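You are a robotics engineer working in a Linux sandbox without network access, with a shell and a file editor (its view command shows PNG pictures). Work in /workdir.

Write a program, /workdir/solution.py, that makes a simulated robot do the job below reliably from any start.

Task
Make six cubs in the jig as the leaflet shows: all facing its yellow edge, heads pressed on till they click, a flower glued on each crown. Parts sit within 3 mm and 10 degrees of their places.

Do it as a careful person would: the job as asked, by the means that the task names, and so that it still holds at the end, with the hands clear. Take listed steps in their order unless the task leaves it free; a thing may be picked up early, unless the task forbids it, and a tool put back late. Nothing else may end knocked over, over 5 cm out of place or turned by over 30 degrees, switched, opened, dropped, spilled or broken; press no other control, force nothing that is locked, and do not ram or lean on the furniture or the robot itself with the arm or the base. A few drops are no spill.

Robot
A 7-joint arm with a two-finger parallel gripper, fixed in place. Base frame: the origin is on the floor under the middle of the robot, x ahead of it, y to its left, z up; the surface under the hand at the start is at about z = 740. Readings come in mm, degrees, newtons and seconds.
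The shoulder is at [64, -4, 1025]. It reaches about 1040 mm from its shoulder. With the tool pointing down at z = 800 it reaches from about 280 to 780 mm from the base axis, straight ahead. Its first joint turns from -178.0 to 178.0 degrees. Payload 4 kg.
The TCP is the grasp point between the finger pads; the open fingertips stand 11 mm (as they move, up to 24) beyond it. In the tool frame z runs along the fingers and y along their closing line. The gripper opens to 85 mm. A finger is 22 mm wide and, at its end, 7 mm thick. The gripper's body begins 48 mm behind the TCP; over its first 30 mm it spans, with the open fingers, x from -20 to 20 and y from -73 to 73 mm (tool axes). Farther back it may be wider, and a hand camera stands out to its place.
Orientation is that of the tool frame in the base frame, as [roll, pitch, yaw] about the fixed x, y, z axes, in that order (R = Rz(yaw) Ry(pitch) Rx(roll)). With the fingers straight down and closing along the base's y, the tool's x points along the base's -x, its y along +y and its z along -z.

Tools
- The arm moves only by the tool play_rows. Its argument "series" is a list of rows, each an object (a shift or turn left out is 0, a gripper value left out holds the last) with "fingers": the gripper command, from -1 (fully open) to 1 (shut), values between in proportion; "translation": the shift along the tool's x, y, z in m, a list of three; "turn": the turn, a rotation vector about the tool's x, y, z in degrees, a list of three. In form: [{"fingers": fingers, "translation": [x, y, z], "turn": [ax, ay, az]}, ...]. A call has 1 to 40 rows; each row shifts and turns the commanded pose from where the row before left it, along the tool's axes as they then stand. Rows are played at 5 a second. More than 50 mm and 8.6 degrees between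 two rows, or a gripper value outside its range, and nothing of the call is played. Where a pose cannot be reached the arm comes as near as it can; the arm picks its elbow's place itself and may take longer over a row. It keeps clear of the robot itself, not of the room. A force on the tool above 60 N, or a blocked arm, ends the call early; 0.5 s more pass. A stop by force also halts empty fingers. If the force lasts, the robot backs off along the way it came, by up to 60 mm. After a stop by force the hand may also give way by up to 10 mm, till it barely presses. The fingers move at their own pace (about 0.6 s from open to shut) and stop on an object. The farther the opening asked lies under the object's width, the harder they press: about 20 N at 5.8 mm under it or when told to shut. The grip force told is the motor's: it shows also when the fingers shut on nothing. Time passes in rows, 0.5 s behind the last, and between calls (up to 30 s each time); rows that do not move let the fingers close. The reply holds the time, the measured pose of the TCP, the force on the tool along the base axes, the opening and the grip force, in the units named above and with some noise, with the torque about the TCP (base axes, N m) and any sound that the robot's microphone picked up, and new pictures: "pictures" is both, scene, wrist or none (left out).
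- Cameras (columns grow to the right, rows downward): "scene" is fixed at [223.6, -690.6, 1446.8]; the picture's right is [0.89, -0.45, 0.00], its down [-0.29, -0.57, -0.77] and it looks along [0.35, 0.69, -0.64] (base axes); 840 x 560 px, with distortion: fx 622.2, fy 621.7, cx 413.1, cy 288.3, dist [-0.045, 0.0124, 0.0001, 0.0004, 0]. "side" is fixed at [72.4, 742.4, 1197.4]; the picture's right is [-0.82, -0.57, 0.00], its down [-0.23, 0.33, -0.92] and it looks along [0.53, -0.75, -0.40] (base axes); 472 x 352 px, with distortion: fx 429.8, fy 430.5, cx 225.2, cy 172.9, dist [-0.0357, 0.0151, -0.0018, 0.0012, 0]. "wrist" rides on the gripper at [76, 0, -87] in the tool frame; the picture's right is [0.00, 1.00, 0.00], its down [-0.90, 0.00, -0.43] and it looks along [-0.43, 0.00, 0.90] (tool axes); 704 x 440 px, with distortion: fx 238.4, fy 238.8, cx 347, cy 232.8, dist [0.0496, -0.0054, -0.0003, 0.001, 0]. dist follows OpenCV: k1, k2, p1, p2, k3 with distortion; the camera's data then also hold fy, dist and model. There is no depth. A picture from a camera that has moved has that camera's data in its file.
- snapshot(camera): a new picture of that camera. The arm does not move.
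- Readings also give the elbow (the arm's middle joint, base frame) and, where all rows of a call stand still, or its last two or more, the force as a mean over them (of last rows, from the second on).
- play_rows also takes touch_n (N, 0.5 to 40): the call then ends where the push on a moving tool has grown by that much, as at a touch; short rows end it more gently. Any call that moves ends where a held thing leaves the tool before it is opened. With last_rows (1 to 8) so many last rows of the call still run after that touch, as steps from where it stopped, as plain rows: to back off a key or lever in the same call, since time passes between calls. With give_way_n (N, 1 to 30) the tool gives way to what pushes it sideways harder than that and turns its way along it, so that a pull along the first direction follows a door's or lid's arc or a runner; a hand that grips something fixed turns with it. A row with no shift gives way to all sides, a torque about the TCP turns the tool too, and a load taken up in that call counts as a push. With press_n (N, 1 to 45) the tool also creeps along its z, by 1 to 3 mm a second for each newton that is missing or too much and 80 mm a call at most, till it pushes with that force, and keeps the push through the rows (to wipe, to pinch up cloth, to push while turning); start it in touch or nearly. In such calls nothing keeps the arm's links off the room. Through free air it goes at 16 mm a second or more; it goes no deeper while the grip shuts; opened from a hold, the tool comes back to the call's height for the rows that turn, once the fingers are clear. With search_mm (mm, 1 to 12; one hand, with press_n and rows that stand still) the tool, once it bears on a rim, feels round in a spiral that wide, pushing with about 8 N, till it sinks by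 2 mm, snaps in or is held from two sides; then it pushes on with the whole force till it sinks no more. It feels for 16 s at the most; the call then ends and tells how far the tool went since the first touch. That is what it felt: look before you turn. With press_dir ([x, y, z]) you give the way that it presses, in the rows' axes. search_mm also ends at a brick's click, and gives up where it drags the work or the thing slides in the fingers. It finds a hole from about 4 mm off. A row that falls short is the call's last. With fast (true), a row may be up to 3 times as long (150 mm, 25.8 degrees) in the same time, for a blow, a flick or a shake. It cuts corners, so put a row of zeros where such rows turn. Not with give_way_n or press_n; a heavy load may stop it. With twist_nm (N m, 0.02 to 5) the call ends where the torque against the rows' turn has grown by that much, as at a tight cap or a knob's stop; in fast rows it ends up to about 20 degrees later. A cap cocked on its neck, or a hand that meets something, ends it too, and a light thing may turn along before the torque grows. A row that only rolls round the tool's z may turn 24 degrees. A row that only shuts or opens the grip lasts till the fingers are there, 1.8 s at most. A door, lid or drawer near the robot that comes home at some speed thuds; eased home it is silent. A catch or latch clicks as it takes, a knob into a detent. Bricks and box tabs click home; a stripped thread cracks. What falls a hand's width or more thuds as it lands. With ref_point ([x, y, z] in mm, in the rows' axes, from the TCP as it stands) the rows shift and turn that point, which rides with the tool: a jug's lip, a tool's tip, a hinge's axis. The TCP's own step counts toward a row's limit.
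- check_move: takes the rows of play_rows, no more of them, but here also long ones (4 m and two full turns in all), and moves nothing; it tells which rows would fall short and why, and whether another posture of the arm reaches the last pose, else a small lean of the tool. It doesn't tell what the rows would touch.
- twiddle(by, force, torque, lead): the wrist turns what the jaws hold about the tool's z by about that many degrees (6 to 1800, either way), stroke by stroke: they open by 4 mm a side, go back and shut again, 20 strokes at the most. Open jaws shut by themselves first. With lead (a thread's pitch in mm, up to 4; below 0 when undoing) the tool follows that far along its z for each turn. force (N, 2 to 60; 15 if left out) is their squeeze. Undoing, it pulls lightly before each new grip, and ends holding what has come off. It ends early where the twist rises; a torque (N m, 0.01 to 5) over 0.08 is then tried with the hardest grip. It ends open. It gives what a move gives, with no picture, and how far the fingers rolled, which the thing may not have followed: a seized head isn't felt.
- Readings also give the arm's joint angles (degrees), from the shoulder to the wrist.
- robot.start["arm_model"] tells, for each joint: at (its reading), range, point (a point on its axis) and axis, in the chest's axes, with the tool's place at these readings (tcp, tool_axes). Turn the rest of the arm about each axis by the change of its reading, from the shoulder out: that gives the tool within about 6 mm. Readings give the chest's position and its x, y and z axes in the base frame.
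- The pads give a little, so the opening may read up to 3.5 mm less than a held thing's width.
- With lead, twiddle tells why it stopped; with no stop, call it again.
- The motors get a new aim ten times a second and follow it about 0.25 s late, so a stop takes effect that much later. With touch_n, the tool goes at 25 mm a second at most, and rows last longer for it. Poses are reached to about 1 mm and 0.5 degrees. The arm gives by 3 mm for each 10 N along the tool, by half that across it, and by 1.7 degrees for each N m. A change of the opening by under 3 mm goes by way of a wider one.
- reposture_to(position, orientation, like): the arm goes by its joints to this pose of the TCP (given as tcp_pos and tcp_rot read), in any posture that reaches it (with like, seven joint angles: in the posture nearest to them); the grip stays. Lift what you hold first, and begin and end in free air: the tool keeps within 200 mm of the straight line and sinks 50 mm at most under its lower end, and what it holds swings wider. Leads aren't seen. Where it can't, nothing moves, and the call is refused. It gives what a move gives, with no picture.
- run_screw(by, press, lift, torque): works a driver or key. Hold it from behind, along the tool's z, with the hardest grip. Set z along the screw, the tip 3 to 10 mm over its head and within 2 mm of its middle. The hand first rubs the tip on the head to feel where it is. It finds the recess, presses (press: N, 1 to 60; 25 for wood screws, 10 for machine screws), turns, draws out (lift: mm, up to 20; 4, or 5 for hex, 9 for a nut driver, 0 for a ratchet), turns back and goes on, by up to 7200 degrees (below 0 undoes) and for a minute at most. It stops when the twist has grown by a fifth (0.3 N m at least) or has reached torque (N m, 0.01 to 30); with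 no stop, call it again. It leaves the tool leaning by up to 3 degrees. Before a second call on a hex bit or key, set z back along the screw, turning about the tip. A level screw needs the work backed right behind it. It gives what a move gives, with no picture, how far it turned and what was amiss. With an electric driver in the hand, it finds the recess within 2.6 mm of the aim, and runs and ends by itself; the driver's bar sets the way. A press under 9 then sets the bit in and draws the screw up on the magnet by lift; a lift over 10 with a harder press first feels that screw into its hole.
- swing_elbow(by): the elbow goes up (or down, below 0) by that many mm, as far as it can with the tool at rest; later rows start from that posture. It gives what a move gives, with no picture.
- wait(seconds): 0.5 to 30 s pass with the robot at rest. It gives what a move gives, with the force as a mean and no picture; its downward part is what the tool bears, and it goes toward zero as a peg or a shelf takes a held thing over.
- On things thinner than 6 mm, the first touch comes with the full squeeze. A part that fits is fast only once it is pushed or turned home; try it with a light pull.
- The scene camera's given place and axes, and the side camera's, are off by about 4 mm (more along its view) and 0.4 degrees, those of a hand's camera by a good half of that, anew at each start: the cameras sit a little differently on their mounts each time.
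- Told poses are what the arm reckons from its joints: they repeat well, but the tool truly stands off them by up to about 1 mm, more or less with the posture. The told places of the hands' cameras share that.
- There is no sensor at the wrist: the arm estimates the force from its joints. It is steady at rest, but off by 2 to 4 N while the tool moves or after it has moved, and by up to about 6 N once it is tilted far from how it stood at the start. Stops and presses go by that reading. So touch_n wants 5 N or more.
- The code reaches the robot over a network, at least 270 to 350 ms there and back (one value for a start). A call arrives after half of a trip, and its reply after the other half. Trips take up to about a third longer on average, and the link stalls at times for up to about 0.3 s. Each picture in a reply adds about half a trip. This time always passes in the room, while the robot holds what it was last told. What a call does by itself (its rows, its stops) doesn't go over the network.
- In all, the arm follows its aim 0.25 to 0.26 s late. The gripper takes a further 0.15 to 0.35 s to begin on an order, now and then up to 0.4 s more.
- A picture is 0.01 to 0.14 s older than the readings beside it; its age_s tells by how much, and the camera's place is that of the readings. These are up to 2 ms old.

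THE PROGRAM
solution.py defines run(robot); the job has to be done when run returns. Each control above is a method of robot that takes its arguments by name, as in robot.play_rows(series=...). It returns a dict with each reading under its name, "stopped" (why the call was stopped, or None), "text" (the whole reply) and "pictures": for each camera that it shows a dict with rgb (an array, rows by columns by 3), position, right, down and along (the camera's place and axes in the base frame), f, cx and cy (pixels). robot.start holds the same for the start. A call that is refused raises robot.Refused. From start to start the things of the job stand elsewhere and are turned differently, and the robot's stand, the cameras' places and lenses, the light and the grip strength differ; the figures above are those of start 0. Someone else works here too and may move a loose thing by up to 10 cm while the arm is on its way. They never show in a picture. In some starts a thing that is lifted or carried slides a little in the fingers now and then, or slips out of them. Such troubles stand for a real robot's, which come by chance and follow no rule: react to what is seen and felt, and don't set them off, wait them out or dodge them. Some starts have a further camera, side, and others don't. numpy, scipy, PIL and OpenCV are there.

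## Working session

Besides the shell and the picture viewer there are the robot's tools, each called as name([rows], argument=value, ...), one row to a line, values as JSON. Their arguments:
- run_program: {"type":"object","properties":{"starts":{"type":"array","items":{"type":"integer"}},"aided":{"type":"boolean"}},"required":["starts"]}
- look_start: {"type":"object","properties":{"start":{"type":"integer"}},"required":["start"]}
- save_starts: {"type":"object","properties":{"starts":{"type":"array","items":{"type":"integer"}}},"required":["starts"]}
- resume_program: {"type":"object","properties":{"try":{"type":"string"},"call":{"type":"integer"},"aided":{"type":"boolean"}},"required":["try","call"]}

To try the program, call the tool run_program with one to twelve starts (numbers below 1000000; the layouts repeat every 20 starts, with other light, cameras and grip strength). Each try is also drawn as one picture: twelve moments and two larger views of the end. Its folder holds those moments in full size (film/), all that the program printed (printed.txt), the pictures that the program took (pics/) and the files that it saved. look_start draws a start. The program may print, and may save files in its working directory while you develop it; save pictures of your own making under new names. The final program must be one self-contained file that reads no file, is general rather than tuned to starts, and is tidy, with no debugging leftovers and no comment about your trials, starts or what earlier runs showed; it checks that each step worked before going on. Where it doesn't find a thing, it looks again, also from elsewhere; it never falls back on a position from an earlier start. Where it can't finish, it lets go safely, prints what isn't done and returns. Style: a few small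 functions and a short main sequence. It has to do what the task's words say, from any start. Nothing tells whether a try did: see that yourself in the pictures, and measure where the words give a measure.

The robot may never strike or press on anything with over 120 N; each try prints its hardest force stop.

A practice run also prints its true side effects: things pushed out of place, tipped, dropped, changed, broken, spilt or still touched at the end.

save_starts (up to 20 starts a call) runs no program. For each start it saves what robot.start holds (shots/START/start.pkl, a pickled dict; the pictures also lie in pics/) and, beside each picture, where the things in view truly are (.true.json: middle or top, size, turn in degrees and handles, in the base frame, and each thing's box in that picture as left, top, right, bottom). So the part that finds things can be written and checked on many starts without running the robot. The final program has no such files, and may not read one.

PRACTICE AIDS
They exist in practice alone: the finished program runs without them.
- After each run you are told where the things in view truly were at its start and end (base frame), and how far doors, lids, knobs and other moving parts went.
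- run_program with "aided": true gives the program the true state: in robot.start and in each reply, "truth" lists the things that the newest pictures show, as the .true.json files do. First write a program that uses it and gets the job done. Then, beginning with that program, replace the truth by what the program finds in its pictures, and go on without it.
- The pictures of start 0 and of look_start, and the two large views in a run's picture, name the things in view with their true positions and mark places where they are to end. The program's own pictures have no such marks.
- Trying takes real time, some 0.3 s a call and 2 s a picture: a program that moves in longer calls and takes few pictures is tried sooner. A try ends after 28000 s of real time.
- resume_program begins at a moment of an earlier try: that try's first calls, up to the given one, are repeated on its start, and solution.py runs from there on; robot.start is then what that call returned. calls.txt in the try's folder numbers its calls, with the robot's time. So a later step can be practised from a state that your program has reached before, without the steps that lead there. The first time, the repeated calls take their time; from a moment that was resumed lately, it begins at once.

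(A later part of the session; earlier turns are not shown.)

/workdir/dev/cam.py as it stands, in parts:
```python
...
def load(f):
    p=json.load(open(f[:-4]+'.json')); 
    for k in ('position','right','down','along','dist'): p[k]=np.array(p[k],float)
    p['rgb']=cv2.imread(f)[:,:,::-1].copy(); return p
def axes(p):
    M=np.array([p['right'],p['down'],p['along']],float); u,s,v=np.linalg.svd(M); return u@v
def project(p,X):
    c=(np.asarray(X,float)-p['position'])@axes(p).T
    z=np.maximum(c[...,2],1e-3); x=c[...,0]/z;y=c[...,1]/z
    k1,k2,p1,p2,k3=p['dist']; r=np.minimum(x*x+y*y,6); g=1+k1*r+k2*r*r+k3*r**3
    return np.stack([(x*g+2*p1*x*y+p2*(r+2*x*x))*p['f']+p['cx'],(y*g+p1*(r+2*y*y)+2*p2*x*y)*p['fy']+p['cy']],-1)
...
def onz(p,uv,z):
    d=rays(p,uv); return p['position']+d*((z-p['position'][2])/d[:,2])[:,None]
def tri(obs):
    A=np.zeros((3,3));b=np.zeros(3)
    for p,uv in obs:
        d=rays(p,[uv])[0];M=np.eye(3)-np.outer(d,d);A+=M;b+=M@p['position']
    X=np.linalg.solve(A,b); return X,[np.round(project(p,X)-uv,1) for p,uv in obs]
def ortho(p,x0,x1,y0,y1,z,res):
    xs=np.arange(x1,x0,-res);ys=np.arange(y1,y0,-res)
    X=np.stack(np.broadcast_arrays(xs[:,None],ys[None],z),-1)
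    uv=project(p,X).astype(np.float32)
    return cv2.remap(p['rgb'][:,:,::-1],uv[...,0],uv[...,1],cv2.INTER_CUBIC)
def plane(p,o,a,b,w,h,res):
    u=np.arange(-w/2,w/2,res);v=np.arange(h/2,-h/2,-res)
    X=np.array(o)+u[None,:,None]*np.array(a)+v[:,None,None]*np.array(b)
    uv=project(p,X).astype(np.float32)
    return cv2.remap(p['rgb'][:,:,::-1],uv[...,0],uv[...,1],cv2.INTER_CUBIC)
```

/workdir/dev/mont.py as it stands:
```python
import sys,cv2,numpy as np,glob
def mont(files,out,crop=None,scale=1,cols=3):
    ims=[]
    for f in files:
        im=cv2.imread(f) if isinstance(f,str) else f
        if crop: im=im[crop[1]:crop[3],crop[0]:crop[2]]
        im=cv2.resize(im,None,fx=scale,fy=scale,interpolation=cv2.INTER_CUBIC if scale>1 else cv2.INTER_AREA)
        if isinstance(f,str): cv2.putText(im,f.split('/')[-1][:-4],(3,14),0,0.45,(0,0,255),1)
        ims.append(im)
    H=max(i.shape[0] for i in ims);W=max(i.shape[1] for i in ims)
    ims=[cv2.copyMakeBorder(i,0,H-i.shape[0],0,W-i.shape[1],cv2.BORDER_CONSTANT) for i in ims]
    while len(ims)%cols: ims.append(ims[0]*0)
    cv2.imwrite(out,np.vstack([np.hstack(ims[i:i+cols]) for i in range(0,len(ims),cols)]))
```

run_program(starts=[0])

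```text
start 0: the program ran to its end; ended at 96 s after 37 calls; force stops 0; side effects: none; picture: runs/003_start0/film.png
truly, at the start (base frame, mm): large cub body middle [703.0, 250.0, 759.0], turned -179.0 degrees; large flower middle [729.0, -33.0, 748.0], turned 48.0 degrees; large cub body middle [806.0, 329.0, 755.0], turned 12.0 degrees; large flower middle [789.0, 209.0, 744.0], turned -137.0 degrees; large cub body middle [547.0, 348.0, 755.0], turned -67.0 degrees; large flower middle [839.0, 104.0, 744.0], turned 167.0 degrees; large cub body middle [530.0, 422.0, 755.0], turned -16.0 degrees; large flower middle [448.0, 151.0, 744.0], turned -120.0 degrees; large cub body middle [610.0, 178.0, 755.0], turned 19.0 degrees; large flower middle [785.0, 273.0, 744.0], turned 130.0 degrees; large cub body middle [514.0, 92.0, 755.0], turned -94.0 degrees; large flower middle [417.0, -120.0, 744.0], turned 51.0 degrees; large cub head middle [493.0, -100.0, 754.0], turned -122.0 degrees; large cub head middle [645.0, -414.0, 754.0], turned -38.0 degrees; large cub head middle [710.0, -146.0, 758.0], turned 49.0 degrees; large cub head middle [620.0, -189.0, 758.0], turned 56.0 degrees
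truly, at the end (base frame, mm): large cub body middle [703.0, 250.0, 759.0], turned -179.0 degrees; large flower middle [729.0, -33.0, 748.0], turned 48.0 degrees; large cub body middle [806.0, 329.0, 755.0], turned 12.0 degrees; large flower middle [789.0, 209.0, 744.0], turned -137.0 degrees; large cub body middle [547.0, 348.0, 755.0], turned -67.0 degrees; large flower middle [839.0, 104.0, 744.0], turned 167.0 degrees; large cub body middle [530.0, 422.0, 755.0], turned -16.0 degrees; large flower middle [448.0, 151.0, 744.0], turned -120.0 degrees; large cub body middle [610.0, 178.0, 755.0], turned 19.0 degrees; large flower middle [785.0, 273.0, 744.0], turned 130.0 degrees; large cub body middle [514.0, 92.0, 755.0], turned -94.0 degrees; large flower middle [417.0, -120.0, 744.0], turned 51.0 degrees; large cub head middle [493.0, -100.0, 754.0], turned -122.0 degrees; large cub head middle [645.0, -414.0, 754.0], turned -38.0 degrees; large cub head middle [710.0, -146.0, 758.0], turned 49.0 degrees; large cub head middle [620.0, -189.0, 758.0], turned 56.0 degrees
111, 134] None {'out of reach, approached as far as the arm can': 'row 1 (row 1: joint 4 at its end (1 is at the shoulder); short by 2.0 mm and 6.0 degrees)'}
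go [534.8 413.3 777. ] 67.2 [518.4, 420.8, 776.5] [-179.7, 29.6, -4.3] F [0.0, -1.5, 2.1] w 85.2 0.1 q [33, 88, -63, 3, -136, -111, 135] None {'out of reach, approached as far as the arm can': 'row 1 (row 1: joint 4 at its end (1 is at the shoulder); short by 2.0 mm and 6.0 degrees)'}
go [530. 422. 900.] 70.1 [529.8, 422.4, 900.1] [-179.8, 0.0, 0.1] F [0.0, -2.3, 0.7] w 85.2 0.0 q [21, 65, -69, 52, -122, -89, 111] None {}
go [500.   0. 950.] 73.3 [499.3, 0.6, 951.4] [180.0, 0.0, 0.2] F [-0.9, -1.4, 1.0] w 85.2 0.0 q [-43, 51, -85, 94, -127, -83, 132] None {}
go [ 645. -414.  900.] 77.1 [642.1, -413.4, 900.5] [179.8, -0.5, -38.2] F [-2.5, 0.3, 0.3] w 85.2 0.1 q [-35, 75, -67, 2, -113, -102, 175] None {}
go [ 651.2 -406.1  778. ] 78.1 [642.2, -413.5, 900.7] [179.7, -0.6, -38.2] F [-2.7, 0.2, 0.5] w 85.2 0.1 q [-35, 75, -67, 2, -113, -102, 175] None {'out of reach, approached as far as the arm can': 'row 1 (row 1: joint 4, 7 at its end (1 is at the shoulder); short by 10.0 mm and 8.0 degrees)'}
go [ 643.8 -404.1  778. ] 79.6 [641.8, -413.3, 899.6] [-179.8, -0.4, -38.7] F [-2.1, -1.1, 0.3] w 85.2 0.1 q [-35, 76, -65, 2, -115, -102, 175] None {'out of reach, approached as far as the arm can': 'row 1 (row 1: joint 4, 7 at its end (1 is at the shoulder); short by 16.0 mm and 7.0 degrees)'}
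go [ 637.1 -407.8  778. ] 81.1 [640.3, -412.2, 896.5] [-179.9, 0.0, -38.7] F [-1.3, -1.9, -0.2] w 85.2 0.1 q [-36, 76, -65, 3, -115, -102, 174] None {'out of reach, approached as far as the arm can': 'row 1 (row 1: joint 4, 7 at its end (1 is at the shoulder); short by 28.0 mm and 7.0 degrees)'}
go [ 635.1 -415.2  778. ] 82.2 [640.4, -412.5, 895.4] [-179.9, 0.1, -38.2] F [-1.3, -1.1, 0.1] w 85.2 0.1 q [-36, 76, -65, 3, -115, -102, 174] None {'out of reach, approached as far as the arm can': 'row 1 (row 1: joint 4, 7 at its end (1 is at the shoulder); short by 16.0 mm and 7.0 degrees)'}
go [ 638.8 -421.9  778. ] 83.8 [640.7, -412.0, 894.7] [179.8, 0.1, -37.8] F [-2.1, -0.5, -1.0] w 85.2 0.0 q [-35, 76, -66, 2, -113, -102, 175] None {'out of reach, approached as far as the arm can': 'row 1 (row 1: joint 4, 7 at its end (1 is at the shoulder); short by 9.0 mm and 8.0 degrees)'}
go [ 645. -414.  900.] 95.7 [643.2, -413.6, 898.5] [179.8, -0.6, -37.6] F [-1.6, -0.9, -1.8] w 85.2 0.1 q [-35, 76, -69, 1, -110, -102, 176] None {}
```

```bash
cd /workdir/dev; cut -c1-260 ../runs/003_start0/printed.txt | sed 's/out of reach, approached as far as the arm can/OOR/; s/F .*q \[/q [/' | head -27; python3 -c "
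from mont import *
F=sorted(glob.glob('../runs/003_start0/pics/*wrist.png'))
print(len(F))
mont(F[1:11],'a.png',cols=3,scale=0.8)
mont(F[11:17],'b.png',cols=2)
"
```

```text
go [ 450.  150. 1000.] 3.1 [449.9, 149.7, 1000.7] [-180.0, -0.3, 90.0] q [35, 17, 20, 95, -6, 68, 75] None {}
go [ 650. -150. 1000.] 5.9 [650.3, -149.9, 1000.4] [150.2, 0.2, 90.2] q [-7, 25, 17, 91, -28, 39, 129] None {}
go [ 730. -200.  900.] 7.7 [730.0, -200.6, 901.4] [145.1, 0.1, 89.8] q [-18, 41, 7, 85, -40, 26, 144] None {}
go [ 740. -230.  850.] 9.8 [740.6, -229.8, 850.1] [129.8, -0.1, 90.2] q [-53, 58, -44, 94, -37, -9, 170] None {}
go [ 750. -260.  820.] 11.4 [749.9, -259.9, 819.6] [115.2, 0.1, 90.0] q [-67, 83, -65, 96, -10, -24, 175] None {}
go [ 760. -220.  900.] 13.7 [759.8, -219.5, 899.9] [139.4, -33.2, 57.5] q [-46, 50, -36, 91, -47, -2, 126] None {}
go [ 760. -210.  840.] 16.3 [760.2, -210.8, 840.7] [179.0, -74.8, 0.9] q [-68, 103, -83, 101, -7, -36, 106] None {}
go [ 760. -210.  900.] 18.9 [759.3, -209.5, 899.2] [-179.5, -55.0, -0.3] q [-57, 61, -58, 95, -51, -18, 99] None {}
go [ 816. -210.  900.] 21.9 [815.8, -210.6, 900.3] [179.9, -30.1, 0.0] q [-5, 56, 34, 56, -50, 51, 45] None {}
go [ 760. -210.  900.] 24.3 [759.4, -209.8, 899.9] [-149.4, -26.8, -52.8] q [-7, 45, 27, 83, -72, 33, 31] None {}
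go [ 750. -170.  840.] 26.7 [750.6, -170.6, 839.6] [-124.8, -0.3, -89.9] q [-10, 50, 17, 102, -137, 38, 54] None {}
go [ 800. -150.  920.] 30.7 [800.3, -149.3, 920.4] [-150.0, 0.1, -90.1] q [0, 50, 32, 64, -46, 47, -48] None {}
go [ 830. -140.  850.] 32.6 [830.3, -140.0, 850.5] [-135.0, -0.2, -89.7] q [-14, 52, 0, 79, -68, 10, -11] None {}
go [ 800. -100.  900.] 36.0 [799.8, -99.2, 899.7] [-180.0, -59.7, -0.3] q [-30, 51, -30, 98, -8, -24, 32] None {}
go [860. -70. 830.] 37.4 [860.6, -70.9, 831.6] [-179.6, -70.2, -0.3] q [-28, 69, -35, 89, 1, -41, 33] None {}
go [860.  70. 830.] 39.9 [859.6, 68.9, 828.8] [-179.3, -70.1, -0.6] q [-11, 69, -33, 90, -14, -49, 38] None {}
go [860. 180. 830.] 41.7 [859.5, 180.1, 828.9] [179.4, -69.9, 0.7] q [1, 70, -32, 84, -27, -53, 43] None {}
go [880.  70. 920.] 44.2 [880.2, 71.6, 920.5] [179.4, -69.9, 0.7] q [-11, 59, -33, 87, -24, -39, 44] None {}
go [880. -70. 920.] 46.1 [879.4, -70.3, 918.9] [-179.4, -70.1, -0.9] q [-28, 61, -38, 87, -8, -31, 40] None {}
go [750.  70. 950.] 48.1 [749.9, 69.7, 951.1] [179.6, -70.0, 0.3] q [-17, 49, -40, 113, -24, -55, 39] None {}
go [600. 200. 950.] 52.6 [600.1, 199.4, 950.2] [-179.9, 0.1, 0.1] q [-2, 50, -53, 64, -141, -82, 135] None {}
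go [530. 422. 900.] 54.6 [529.4, 421.2, 899.3] [179.8, 0.1, 0.0] q [24, 59, -49, 52, -139, -82, 117] None {}
go [532.8 431.6 777. ] 58.2 [533.5, 432.7, 778.5] [179.9, 30.5, -106.0] q [12, 56, -35, 91, -152, -16, 20] None {}
go [525.2 430.7 777. ] 60.6 [524.3, 430.6, 777.0] [-179.8, 29.8, -61.0] q [5, 74, -61, 66, -145, -57, 68] None {}
go [520.4 424.8 777. ] 63.1 [520.5, 424.6, 776.9] [179.9, 30.1, -15.9] q [24, 85, -65, 21, -140, -100, 118] None {}
go [521.3 417.2 777. ] 64.6 [520.5, 423.0, 777.0] [-179.9, 30.1, -7.1] q [33, 89, -64, 1, -137, -112, 134] None {'OOR': 'row 2 (row 2: joint 4 at its end (1 is at the shoulder); short by
go [527.2 412.4 777. ] 65.8 [519.3, 422.1, 777.1] [179.9, 29.6, -5.9] q [33, 88, -63, 3, -136, -111, 134] None {'OOR': 'row 1 (row 1: joint 4 at its end (1 is at the shoulder); short by 
29
```

View /workdir/dev/a.png

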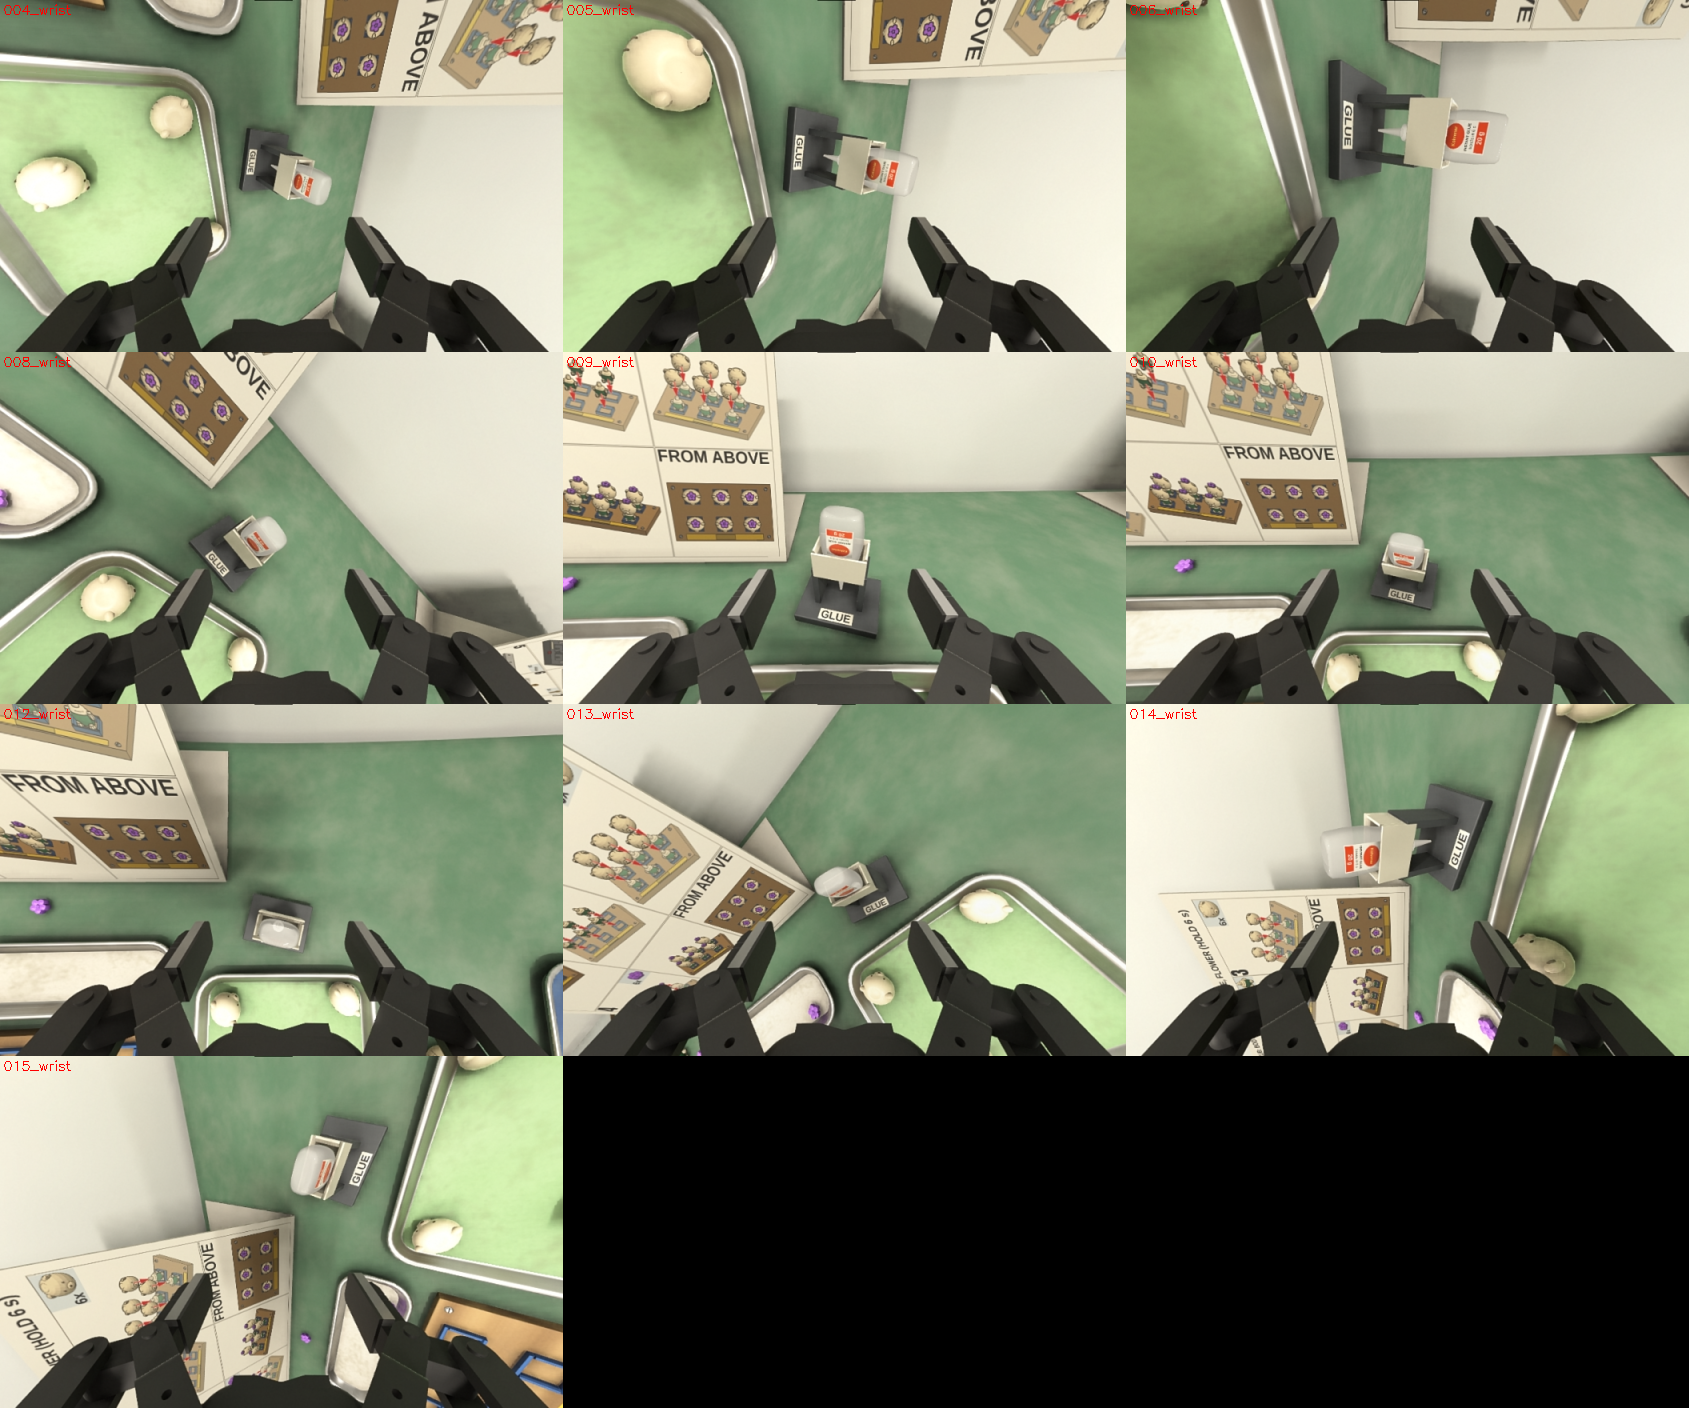

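View /workdir/dev/b.png

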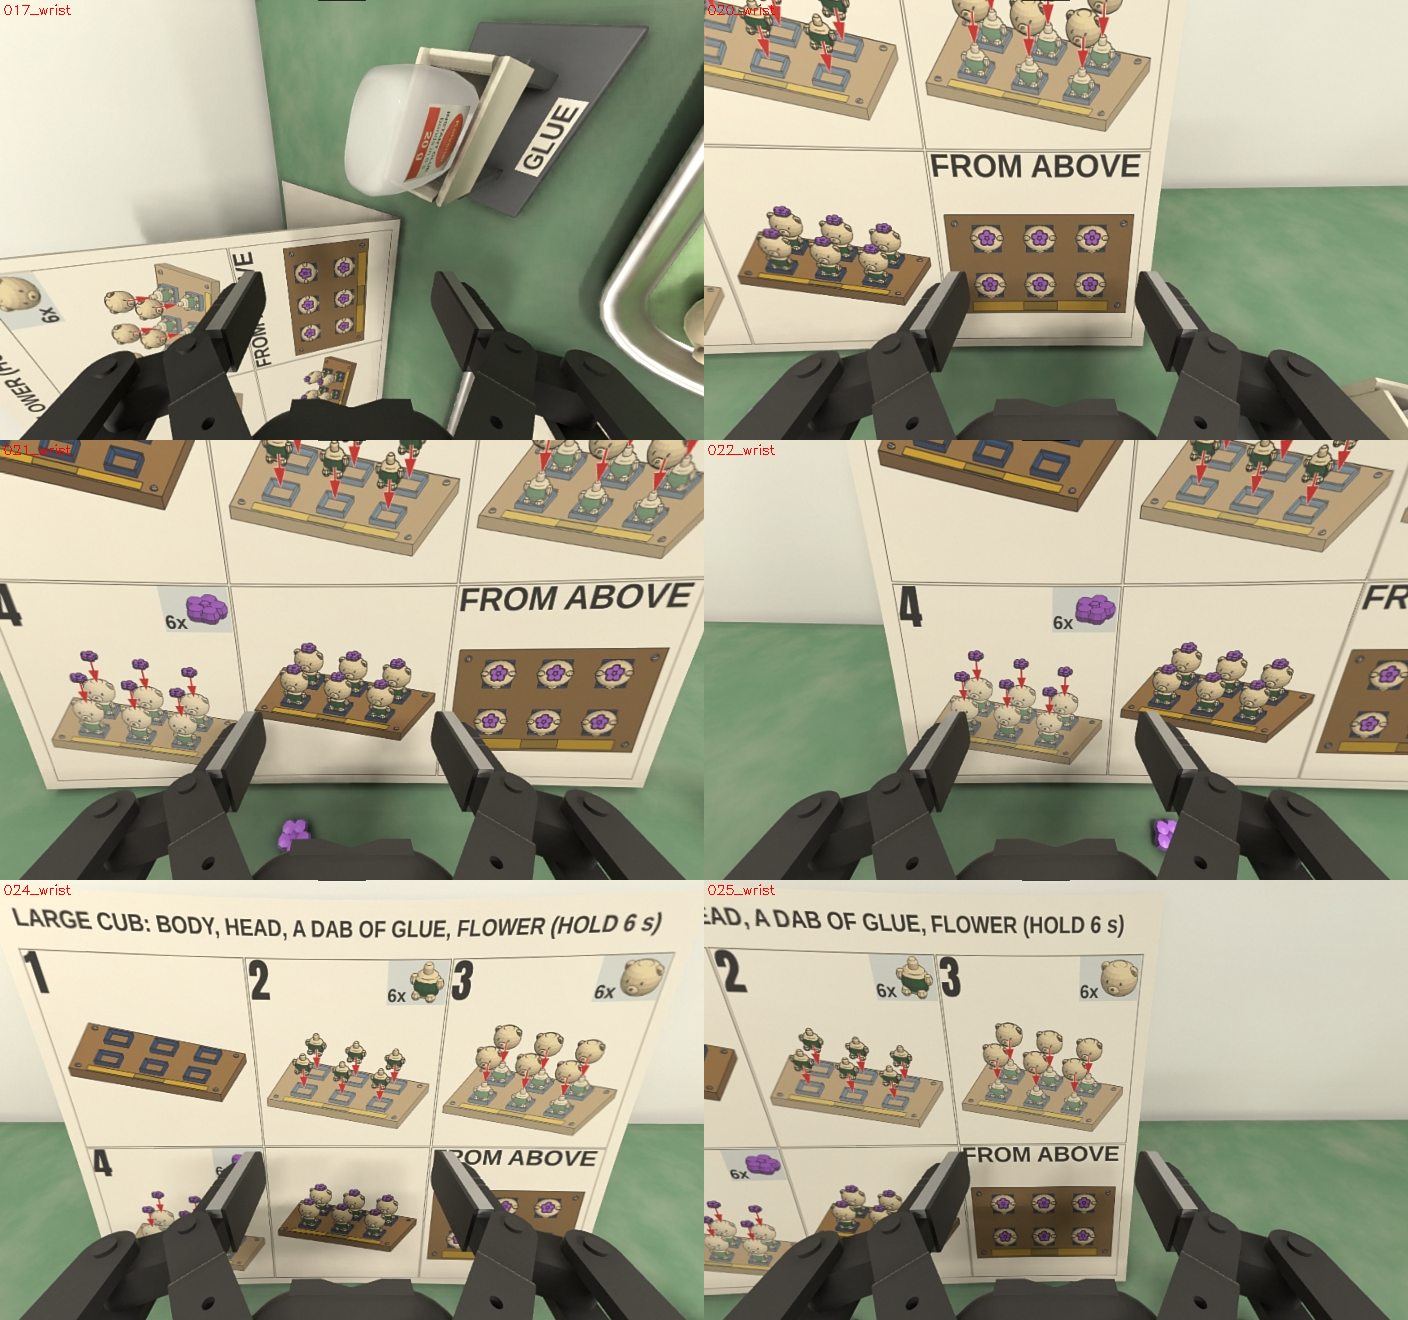

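```bash
cd /workdir/dev; python3 -c "
from cam import *
P=lambda n:cv2.imread(f'../runs/003_start0/pics/{n}_wrist.png')
up=lambda im,s:cv2.resize(im,None,fx=s,fy=s,interpolation=cv2.INTER_CUBIC)
mont([up(P('020')[205:315,235:435],4),up(P('006')[65:235,240:480],3.3),up(P('021')[195:305,255:455],4),up(P('012')[225:325,290:410],5)],'a.png',cols=2)
F=sorted(glob.glob('../runs/003_start0/pics/*wrist.png'))
print(F[18:22])
mont(F[18:22],'b.png',crop=(290,225,410,335),scale=3.5,cols=4)
"
```

```text
['../runs/003_start0/pics/031_wrist.png', '../runs/003_start0/pics/032_wrist.png', '../runs/003_start0/pics/034_wrist.png', '../runs/003_start0/pics/035_wrist.png']
```

View /workdir/dev/a.png

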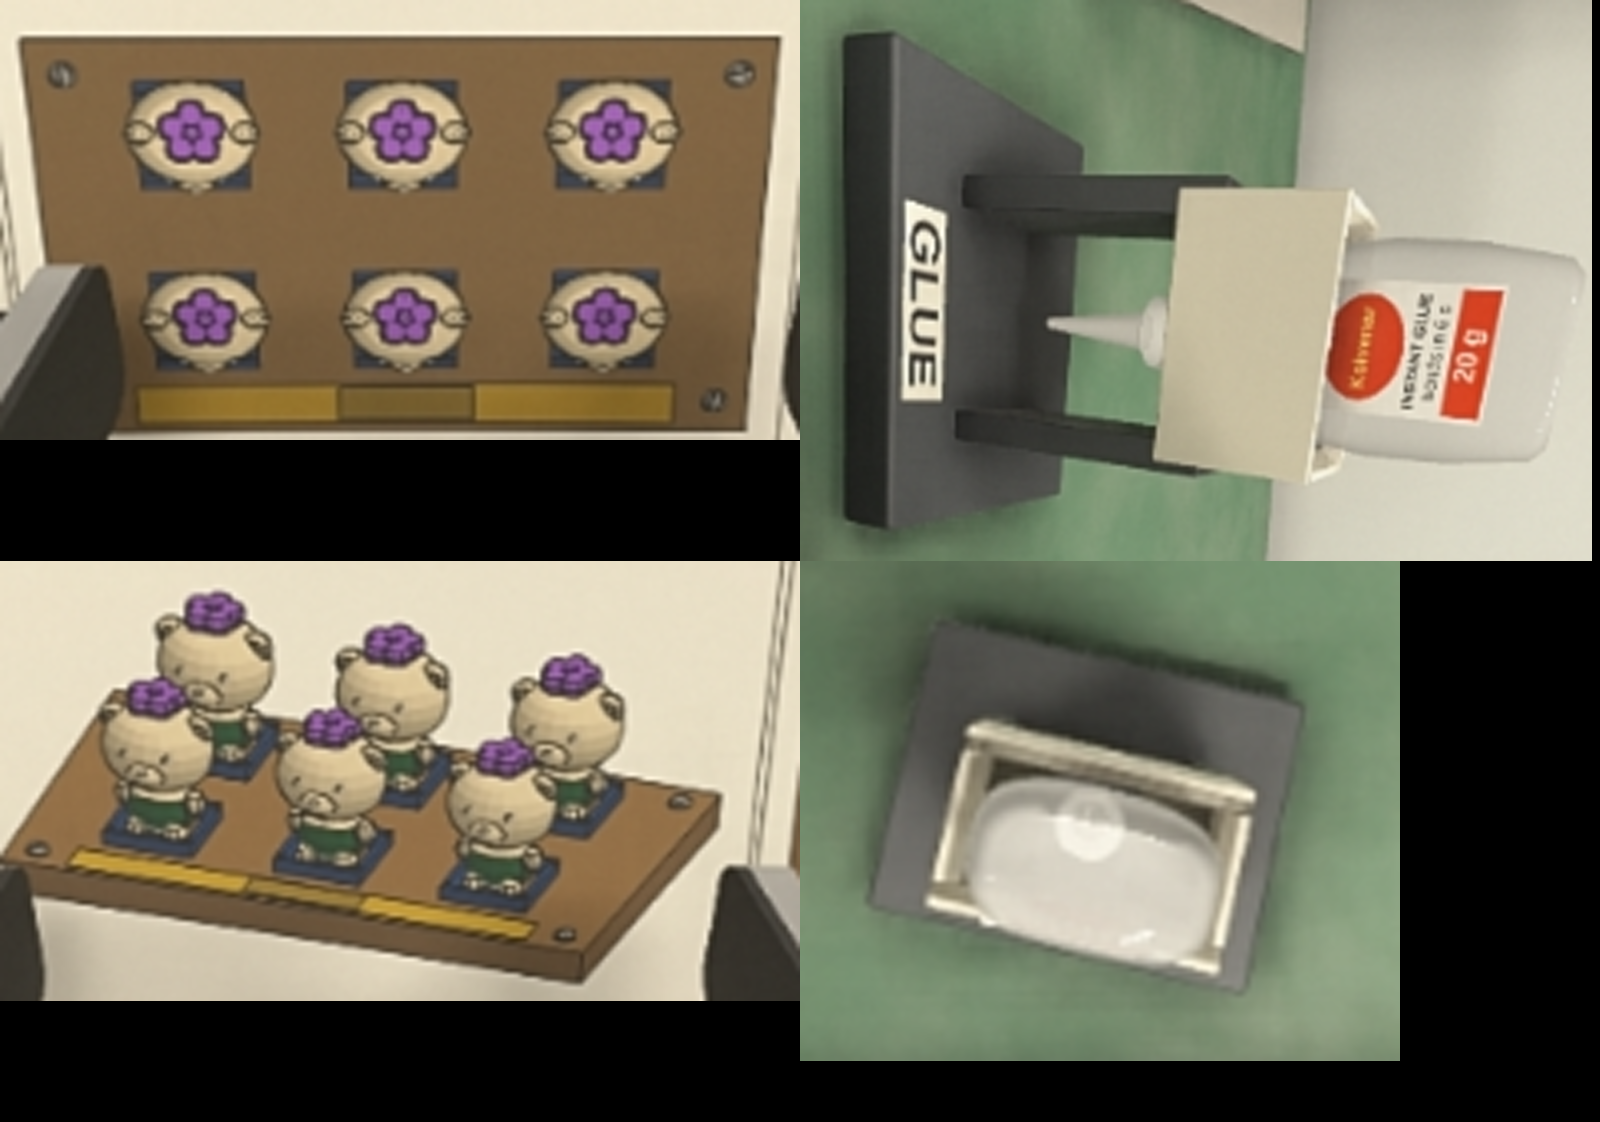

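View /workdir/dev/b.png

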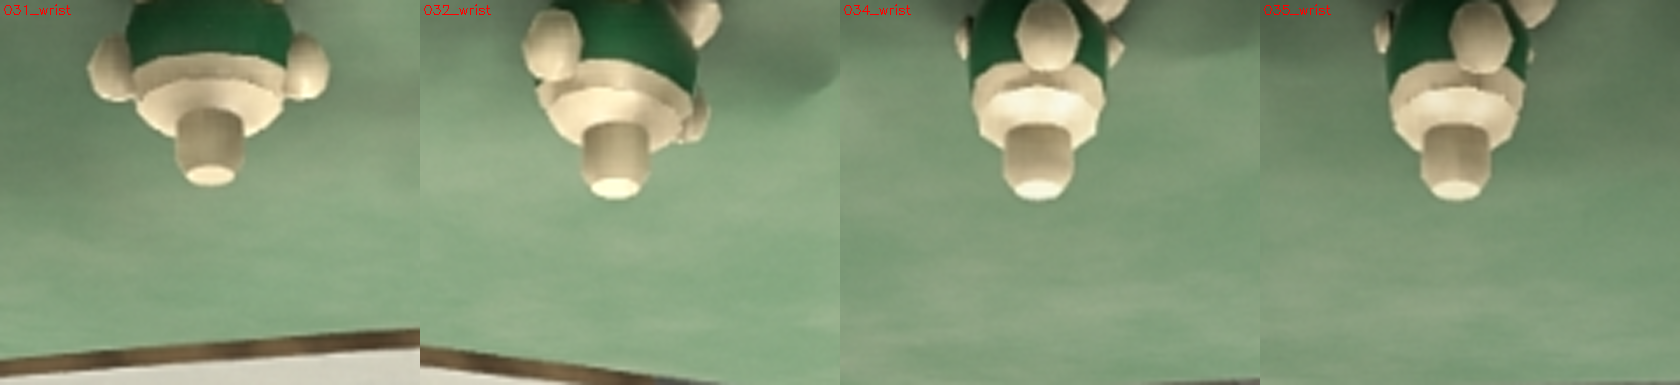

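```bash
cd /workdir/dev; python3 -c "
from cam import *
np.set_printoptions(precision=1,suppress=True)
P=lambda n:load(f'../runs/003_start0/pics/{n}_wrist.png')
a=P('006');b=P('012')
A=lambda x,y:(a,np.array([240+(x-800+.5)/3.3-.5,65+(y+.5)/3.3-.5]))
B=lambda x,y:(b,np.array([290+(x-800+.5)/5-.5,225+(y-560+.5)/5-.5]))
L=tri([A(1352,190),B(927,903)]);R=tri([A(1308,483),B(1217,973)]);print(L,R)
print(tri([A(893,32),B(868,905)]),tri([A(888,527),B(1245,993)]))
print(tri([A(1083,147),B(938,620)]),tri([A(1060,492),B(1303,703)]))
z=(L[0][2]+R[0][2])/2
C=onz(b,[B(927,903)[1],B(1217,973)[1],B(1255,795)[1],B(972,722)[1]],z);print(C,C.mean(0))
c=C.mean(0);u=C[1]-C[0]+C[2]-C[3];u/=np.linalg.norm(u);print(np.degrees(np.arctan2(u[1],u[0])))
n=np.cross([0,0,1],u)
ims=[]
for k in ('006','009','014','005'):
    im=plane(P(k),[c[0],c[1],800],u,[0,0,1],90,140,0.2)
    for zz in range(740,870,10): 
        y=int((870-zz)/.2);cv2.line(im,(0,y),(30,y),(0,0,255),1);cv2.putText(im,str(zz),(32,y+4),0,.4,(0,0,255),1)
    for x in range(-40,50,10): cv2.line(im,(int((45+x)/.2),0),(int((45+x)/.2),20),(0,0,255),1)
    ims.append(im)
mont(ims,'a.png',cols=4)
"
```

```text
(array([ 806.9, -185.9,  826.6]), [array([ 0.1, -0.2]), array([0.1, 0. ])]) (array([ 796.5, -230.3,  826.7]), [array([-0., -0.]), array([0., 0.])])
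(array([ 793.9, -163.6,  752. ]), [array([-0. , -0.3]), array([ 0.1, -0. ])]) (array([ 775.6, -244.2,  751.7]), [array([0., 0.]), array([-0., -0.])])
(array([ 855.2, -177.9,  751.8]), [array([ 0. , -0.3]), array([0.2, 0. ])]) (array([ 837. , -257.9,  751.6]), [array([-0. , -0.3]), array([0.2, 0.1])])
[[ 806.9 -185.8  826.7]
 [ 796.5 -230.3  826.7]
 [ 823.2 -236.4  826.7]
 [ 834.4 -192.5  826.7]] [ 815.3 -211.3  826.7]
-103.7445176454025
```

View /workdir/dev/a.png

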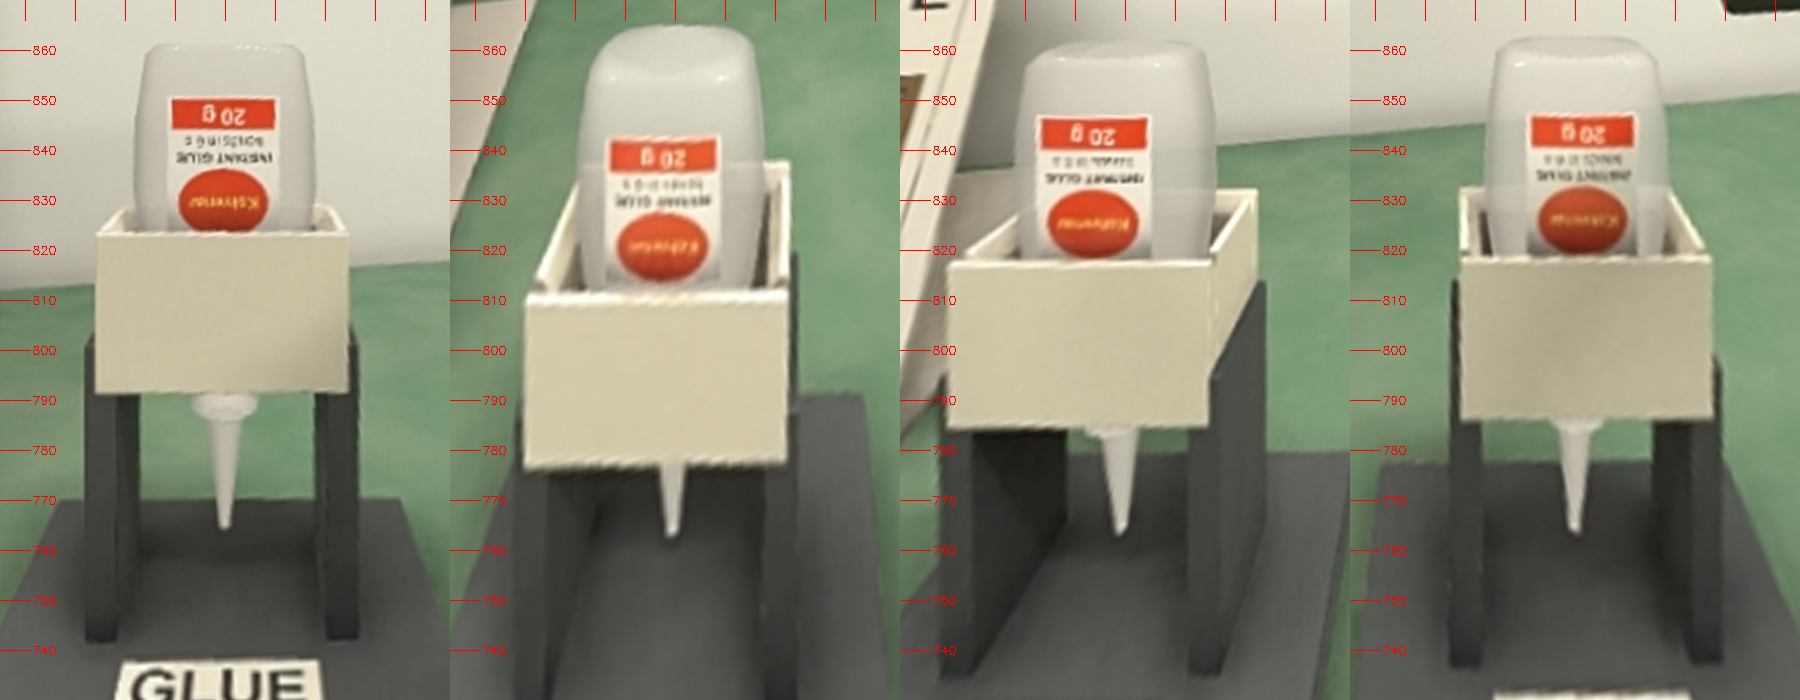

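```bash
cd /workdir
cd dev; python3 -c "
from cam import *
np.set_printoptions(precision=2,suppress=True,linewidth=150)
for i in range(20):
    p=load(f'../shots/{i}/pics/000_wrist.png'); g=p['rgb'].max(2)
    print(i,p['f'],p['fy'],p['cx'],p['cy'],p['dist'][:2],np.median(p['rgb'][130:200,200:500].reshape(-1,3),0))
mont([f'../shots/{i}/pics/000_wrist.png' for i in range(8)],'a.png',crop=(200,255,500,345),scale=2.5,cols=2)
from scipy.optimize import least_squares
from scipy.spatial.transform import Rotation as Rot
obs=[]
for f in sorted(glob.glob('../runs/002_start0/pics/*wrist.png'))[1:]:
    p=load(f)
    im=ortho(p,540,720,-100,170,754.5,0.25).astype(float)
    m=((im[...,0]-im[...,2])/(im.sum(2)+10)>0.06).astype(np.uint8)
    cs,_=cv2.findContours(m,cv2.RETR_EXTERNAL,cv2.CHAIN_APPROX_NONE)
    for c in cs:
        M=cv2.moments(c)
        if 1050<M['m00']/16<1700 and M['m00']>0.95*cv2.contourArea(cv2.convexHull(c)):
            X=np.array([720-M['m01']/M['m00']*.25,170-M['m10']/M['m00']*.25,754.5])
            uv=project(p,X)
            if 25<uv[0]<680 and uv[1]>25: obs.append((p,uv,int(X[0]>625),int(round((X[1]-40)/64.5)),f[-13:-10],X))
print(len(obs),set(o[4] for o in obs))
def fix(p,v):
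    A=axes(p);q=dict(p);q['position']=p['position']+v[:3]@A
    q['right'],q['down'],q['along']=Rot.from_rotvec(v[3:6],degrees=True).as_matrix()@A;return q
def res(v):
    R=Rot.from_euler('z',v[9],degrees=True)
    return np.concatenate([project(fix(p,v),v[6:9]+R.apply([(i-.5)*v[10],j*v[11],0]))-uv for p,uv,i,j,_,_ in obs]+[v[:3]/20,v[3:6]/3])
s=least_squares(res,[0,0,0,0,0,0,625,40,754.5,0,62,64.5],loss='soft_l1');print(s.x,np.std(s.fun))
r=s.fun[:-6].reshape(-1,2)
for k in sorted(set(o[4] for o in obs)): print(k,np.mean([x for x,o in zip(r,obs) if o[4]==k],0))
"
```

```text
0 238.4 238.8 347.0 232.8 [ 0.05 -0.01] [131. 157. 124.]
1 238.4 238.8 347.0 232.8 [ 0.05 -0.01] [104. 133. 111.]
2 238.4 238.8 347.0 232.8 [ 0.05 -0.01] [114. 152. 124.]
3 238.4 238.8 347.0 232.8 [ 0.05 -0.01] [ 97. 122.  98.]
4 238.4 238.8 347.0 232.8 [ 0.05 -0.01] [124. 159. 134.]
5 238.4 238.8 347.0 232.8 [ 0.05 -0.01] [ 99. 123.  97.]
6 238.4 238.8 347.0 232.8 [ 0.05 -0.01] [147. 184. 147.]
7 238.4 238.8 347.0 232.8 [ 0.05 -0.01] [125. 157. 123.]
8 238.4 238.8 347.0 232.8 [ 0.05 -0.01] [125. 149. 114.]
9 238.4 238.8 347.0 232.8 [ 0.05 -0.01] [ 95. 127. 108.]
10 238.4 238.8 347.0 232.8 [ 0.05 -0.01] [ 99. 120.  94.]
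11 238.4 238.8 347.0 232.8 [ 0.05 -0.01] [144. 177. 142.]
12 238.4 238.8 347.0 232.8 [ 0.05 -0.01] [137. 167. 138.]
13 238.4 238.8 347.0 232.8 [ 0.05 -0.01] [127. 155. 120.]
14 238.4 238.8 347.0 232.8 [ 0.05 -0.01] [107. 131. 107.]
15 238.4 238.8 347.0 232.8 [ 0.05 -0.01] [119. 151. 124.]
16 238.4 238.8 347.0 232.8 [ 0.05 -0.01] [126. 155. 127.]
17 238.4 238.8 347.0 232.8 [ 0.05 -0.01] [105. 138. 116.]
18 238.4 238.8 347.0 232.8 [ 0.05 -0.01] [103. 128. 104.]
19 238.4 238.8 347.0 232.8 [ 0.05 -0.01] [122. 159. 136.]
46 {'004', '025', '012', '018', '021', '020', '032', '031', '030', '014', '002', '005', '008', '009', '003', '007'}
[ -1.28  -7.12  12.11   0.21  -0.31  -0.06 625.42  40.57 743.54   0.13  61.78  64.16] 0.478291882016021
002 [0.05 0.16]
003 [-0.06  0.19]
004 [0.2  0.08]
005 [-0.07  0.05]
007 [-0.6 -0.2]
008 [0.33 0.04]
009 [ 0.73 -0.07]
012 [-0.22 -0.28]
014 [-0.59 -0.26]
018 [ 0.39 -0.19]
020 [ 1.19 -0.07]
021 [-0.08  0.17]
025 [0.62 0.55]
030 [-0.05 -0.09]
031 [0.52 0.4 ]
032 [0.34 0.17]
```

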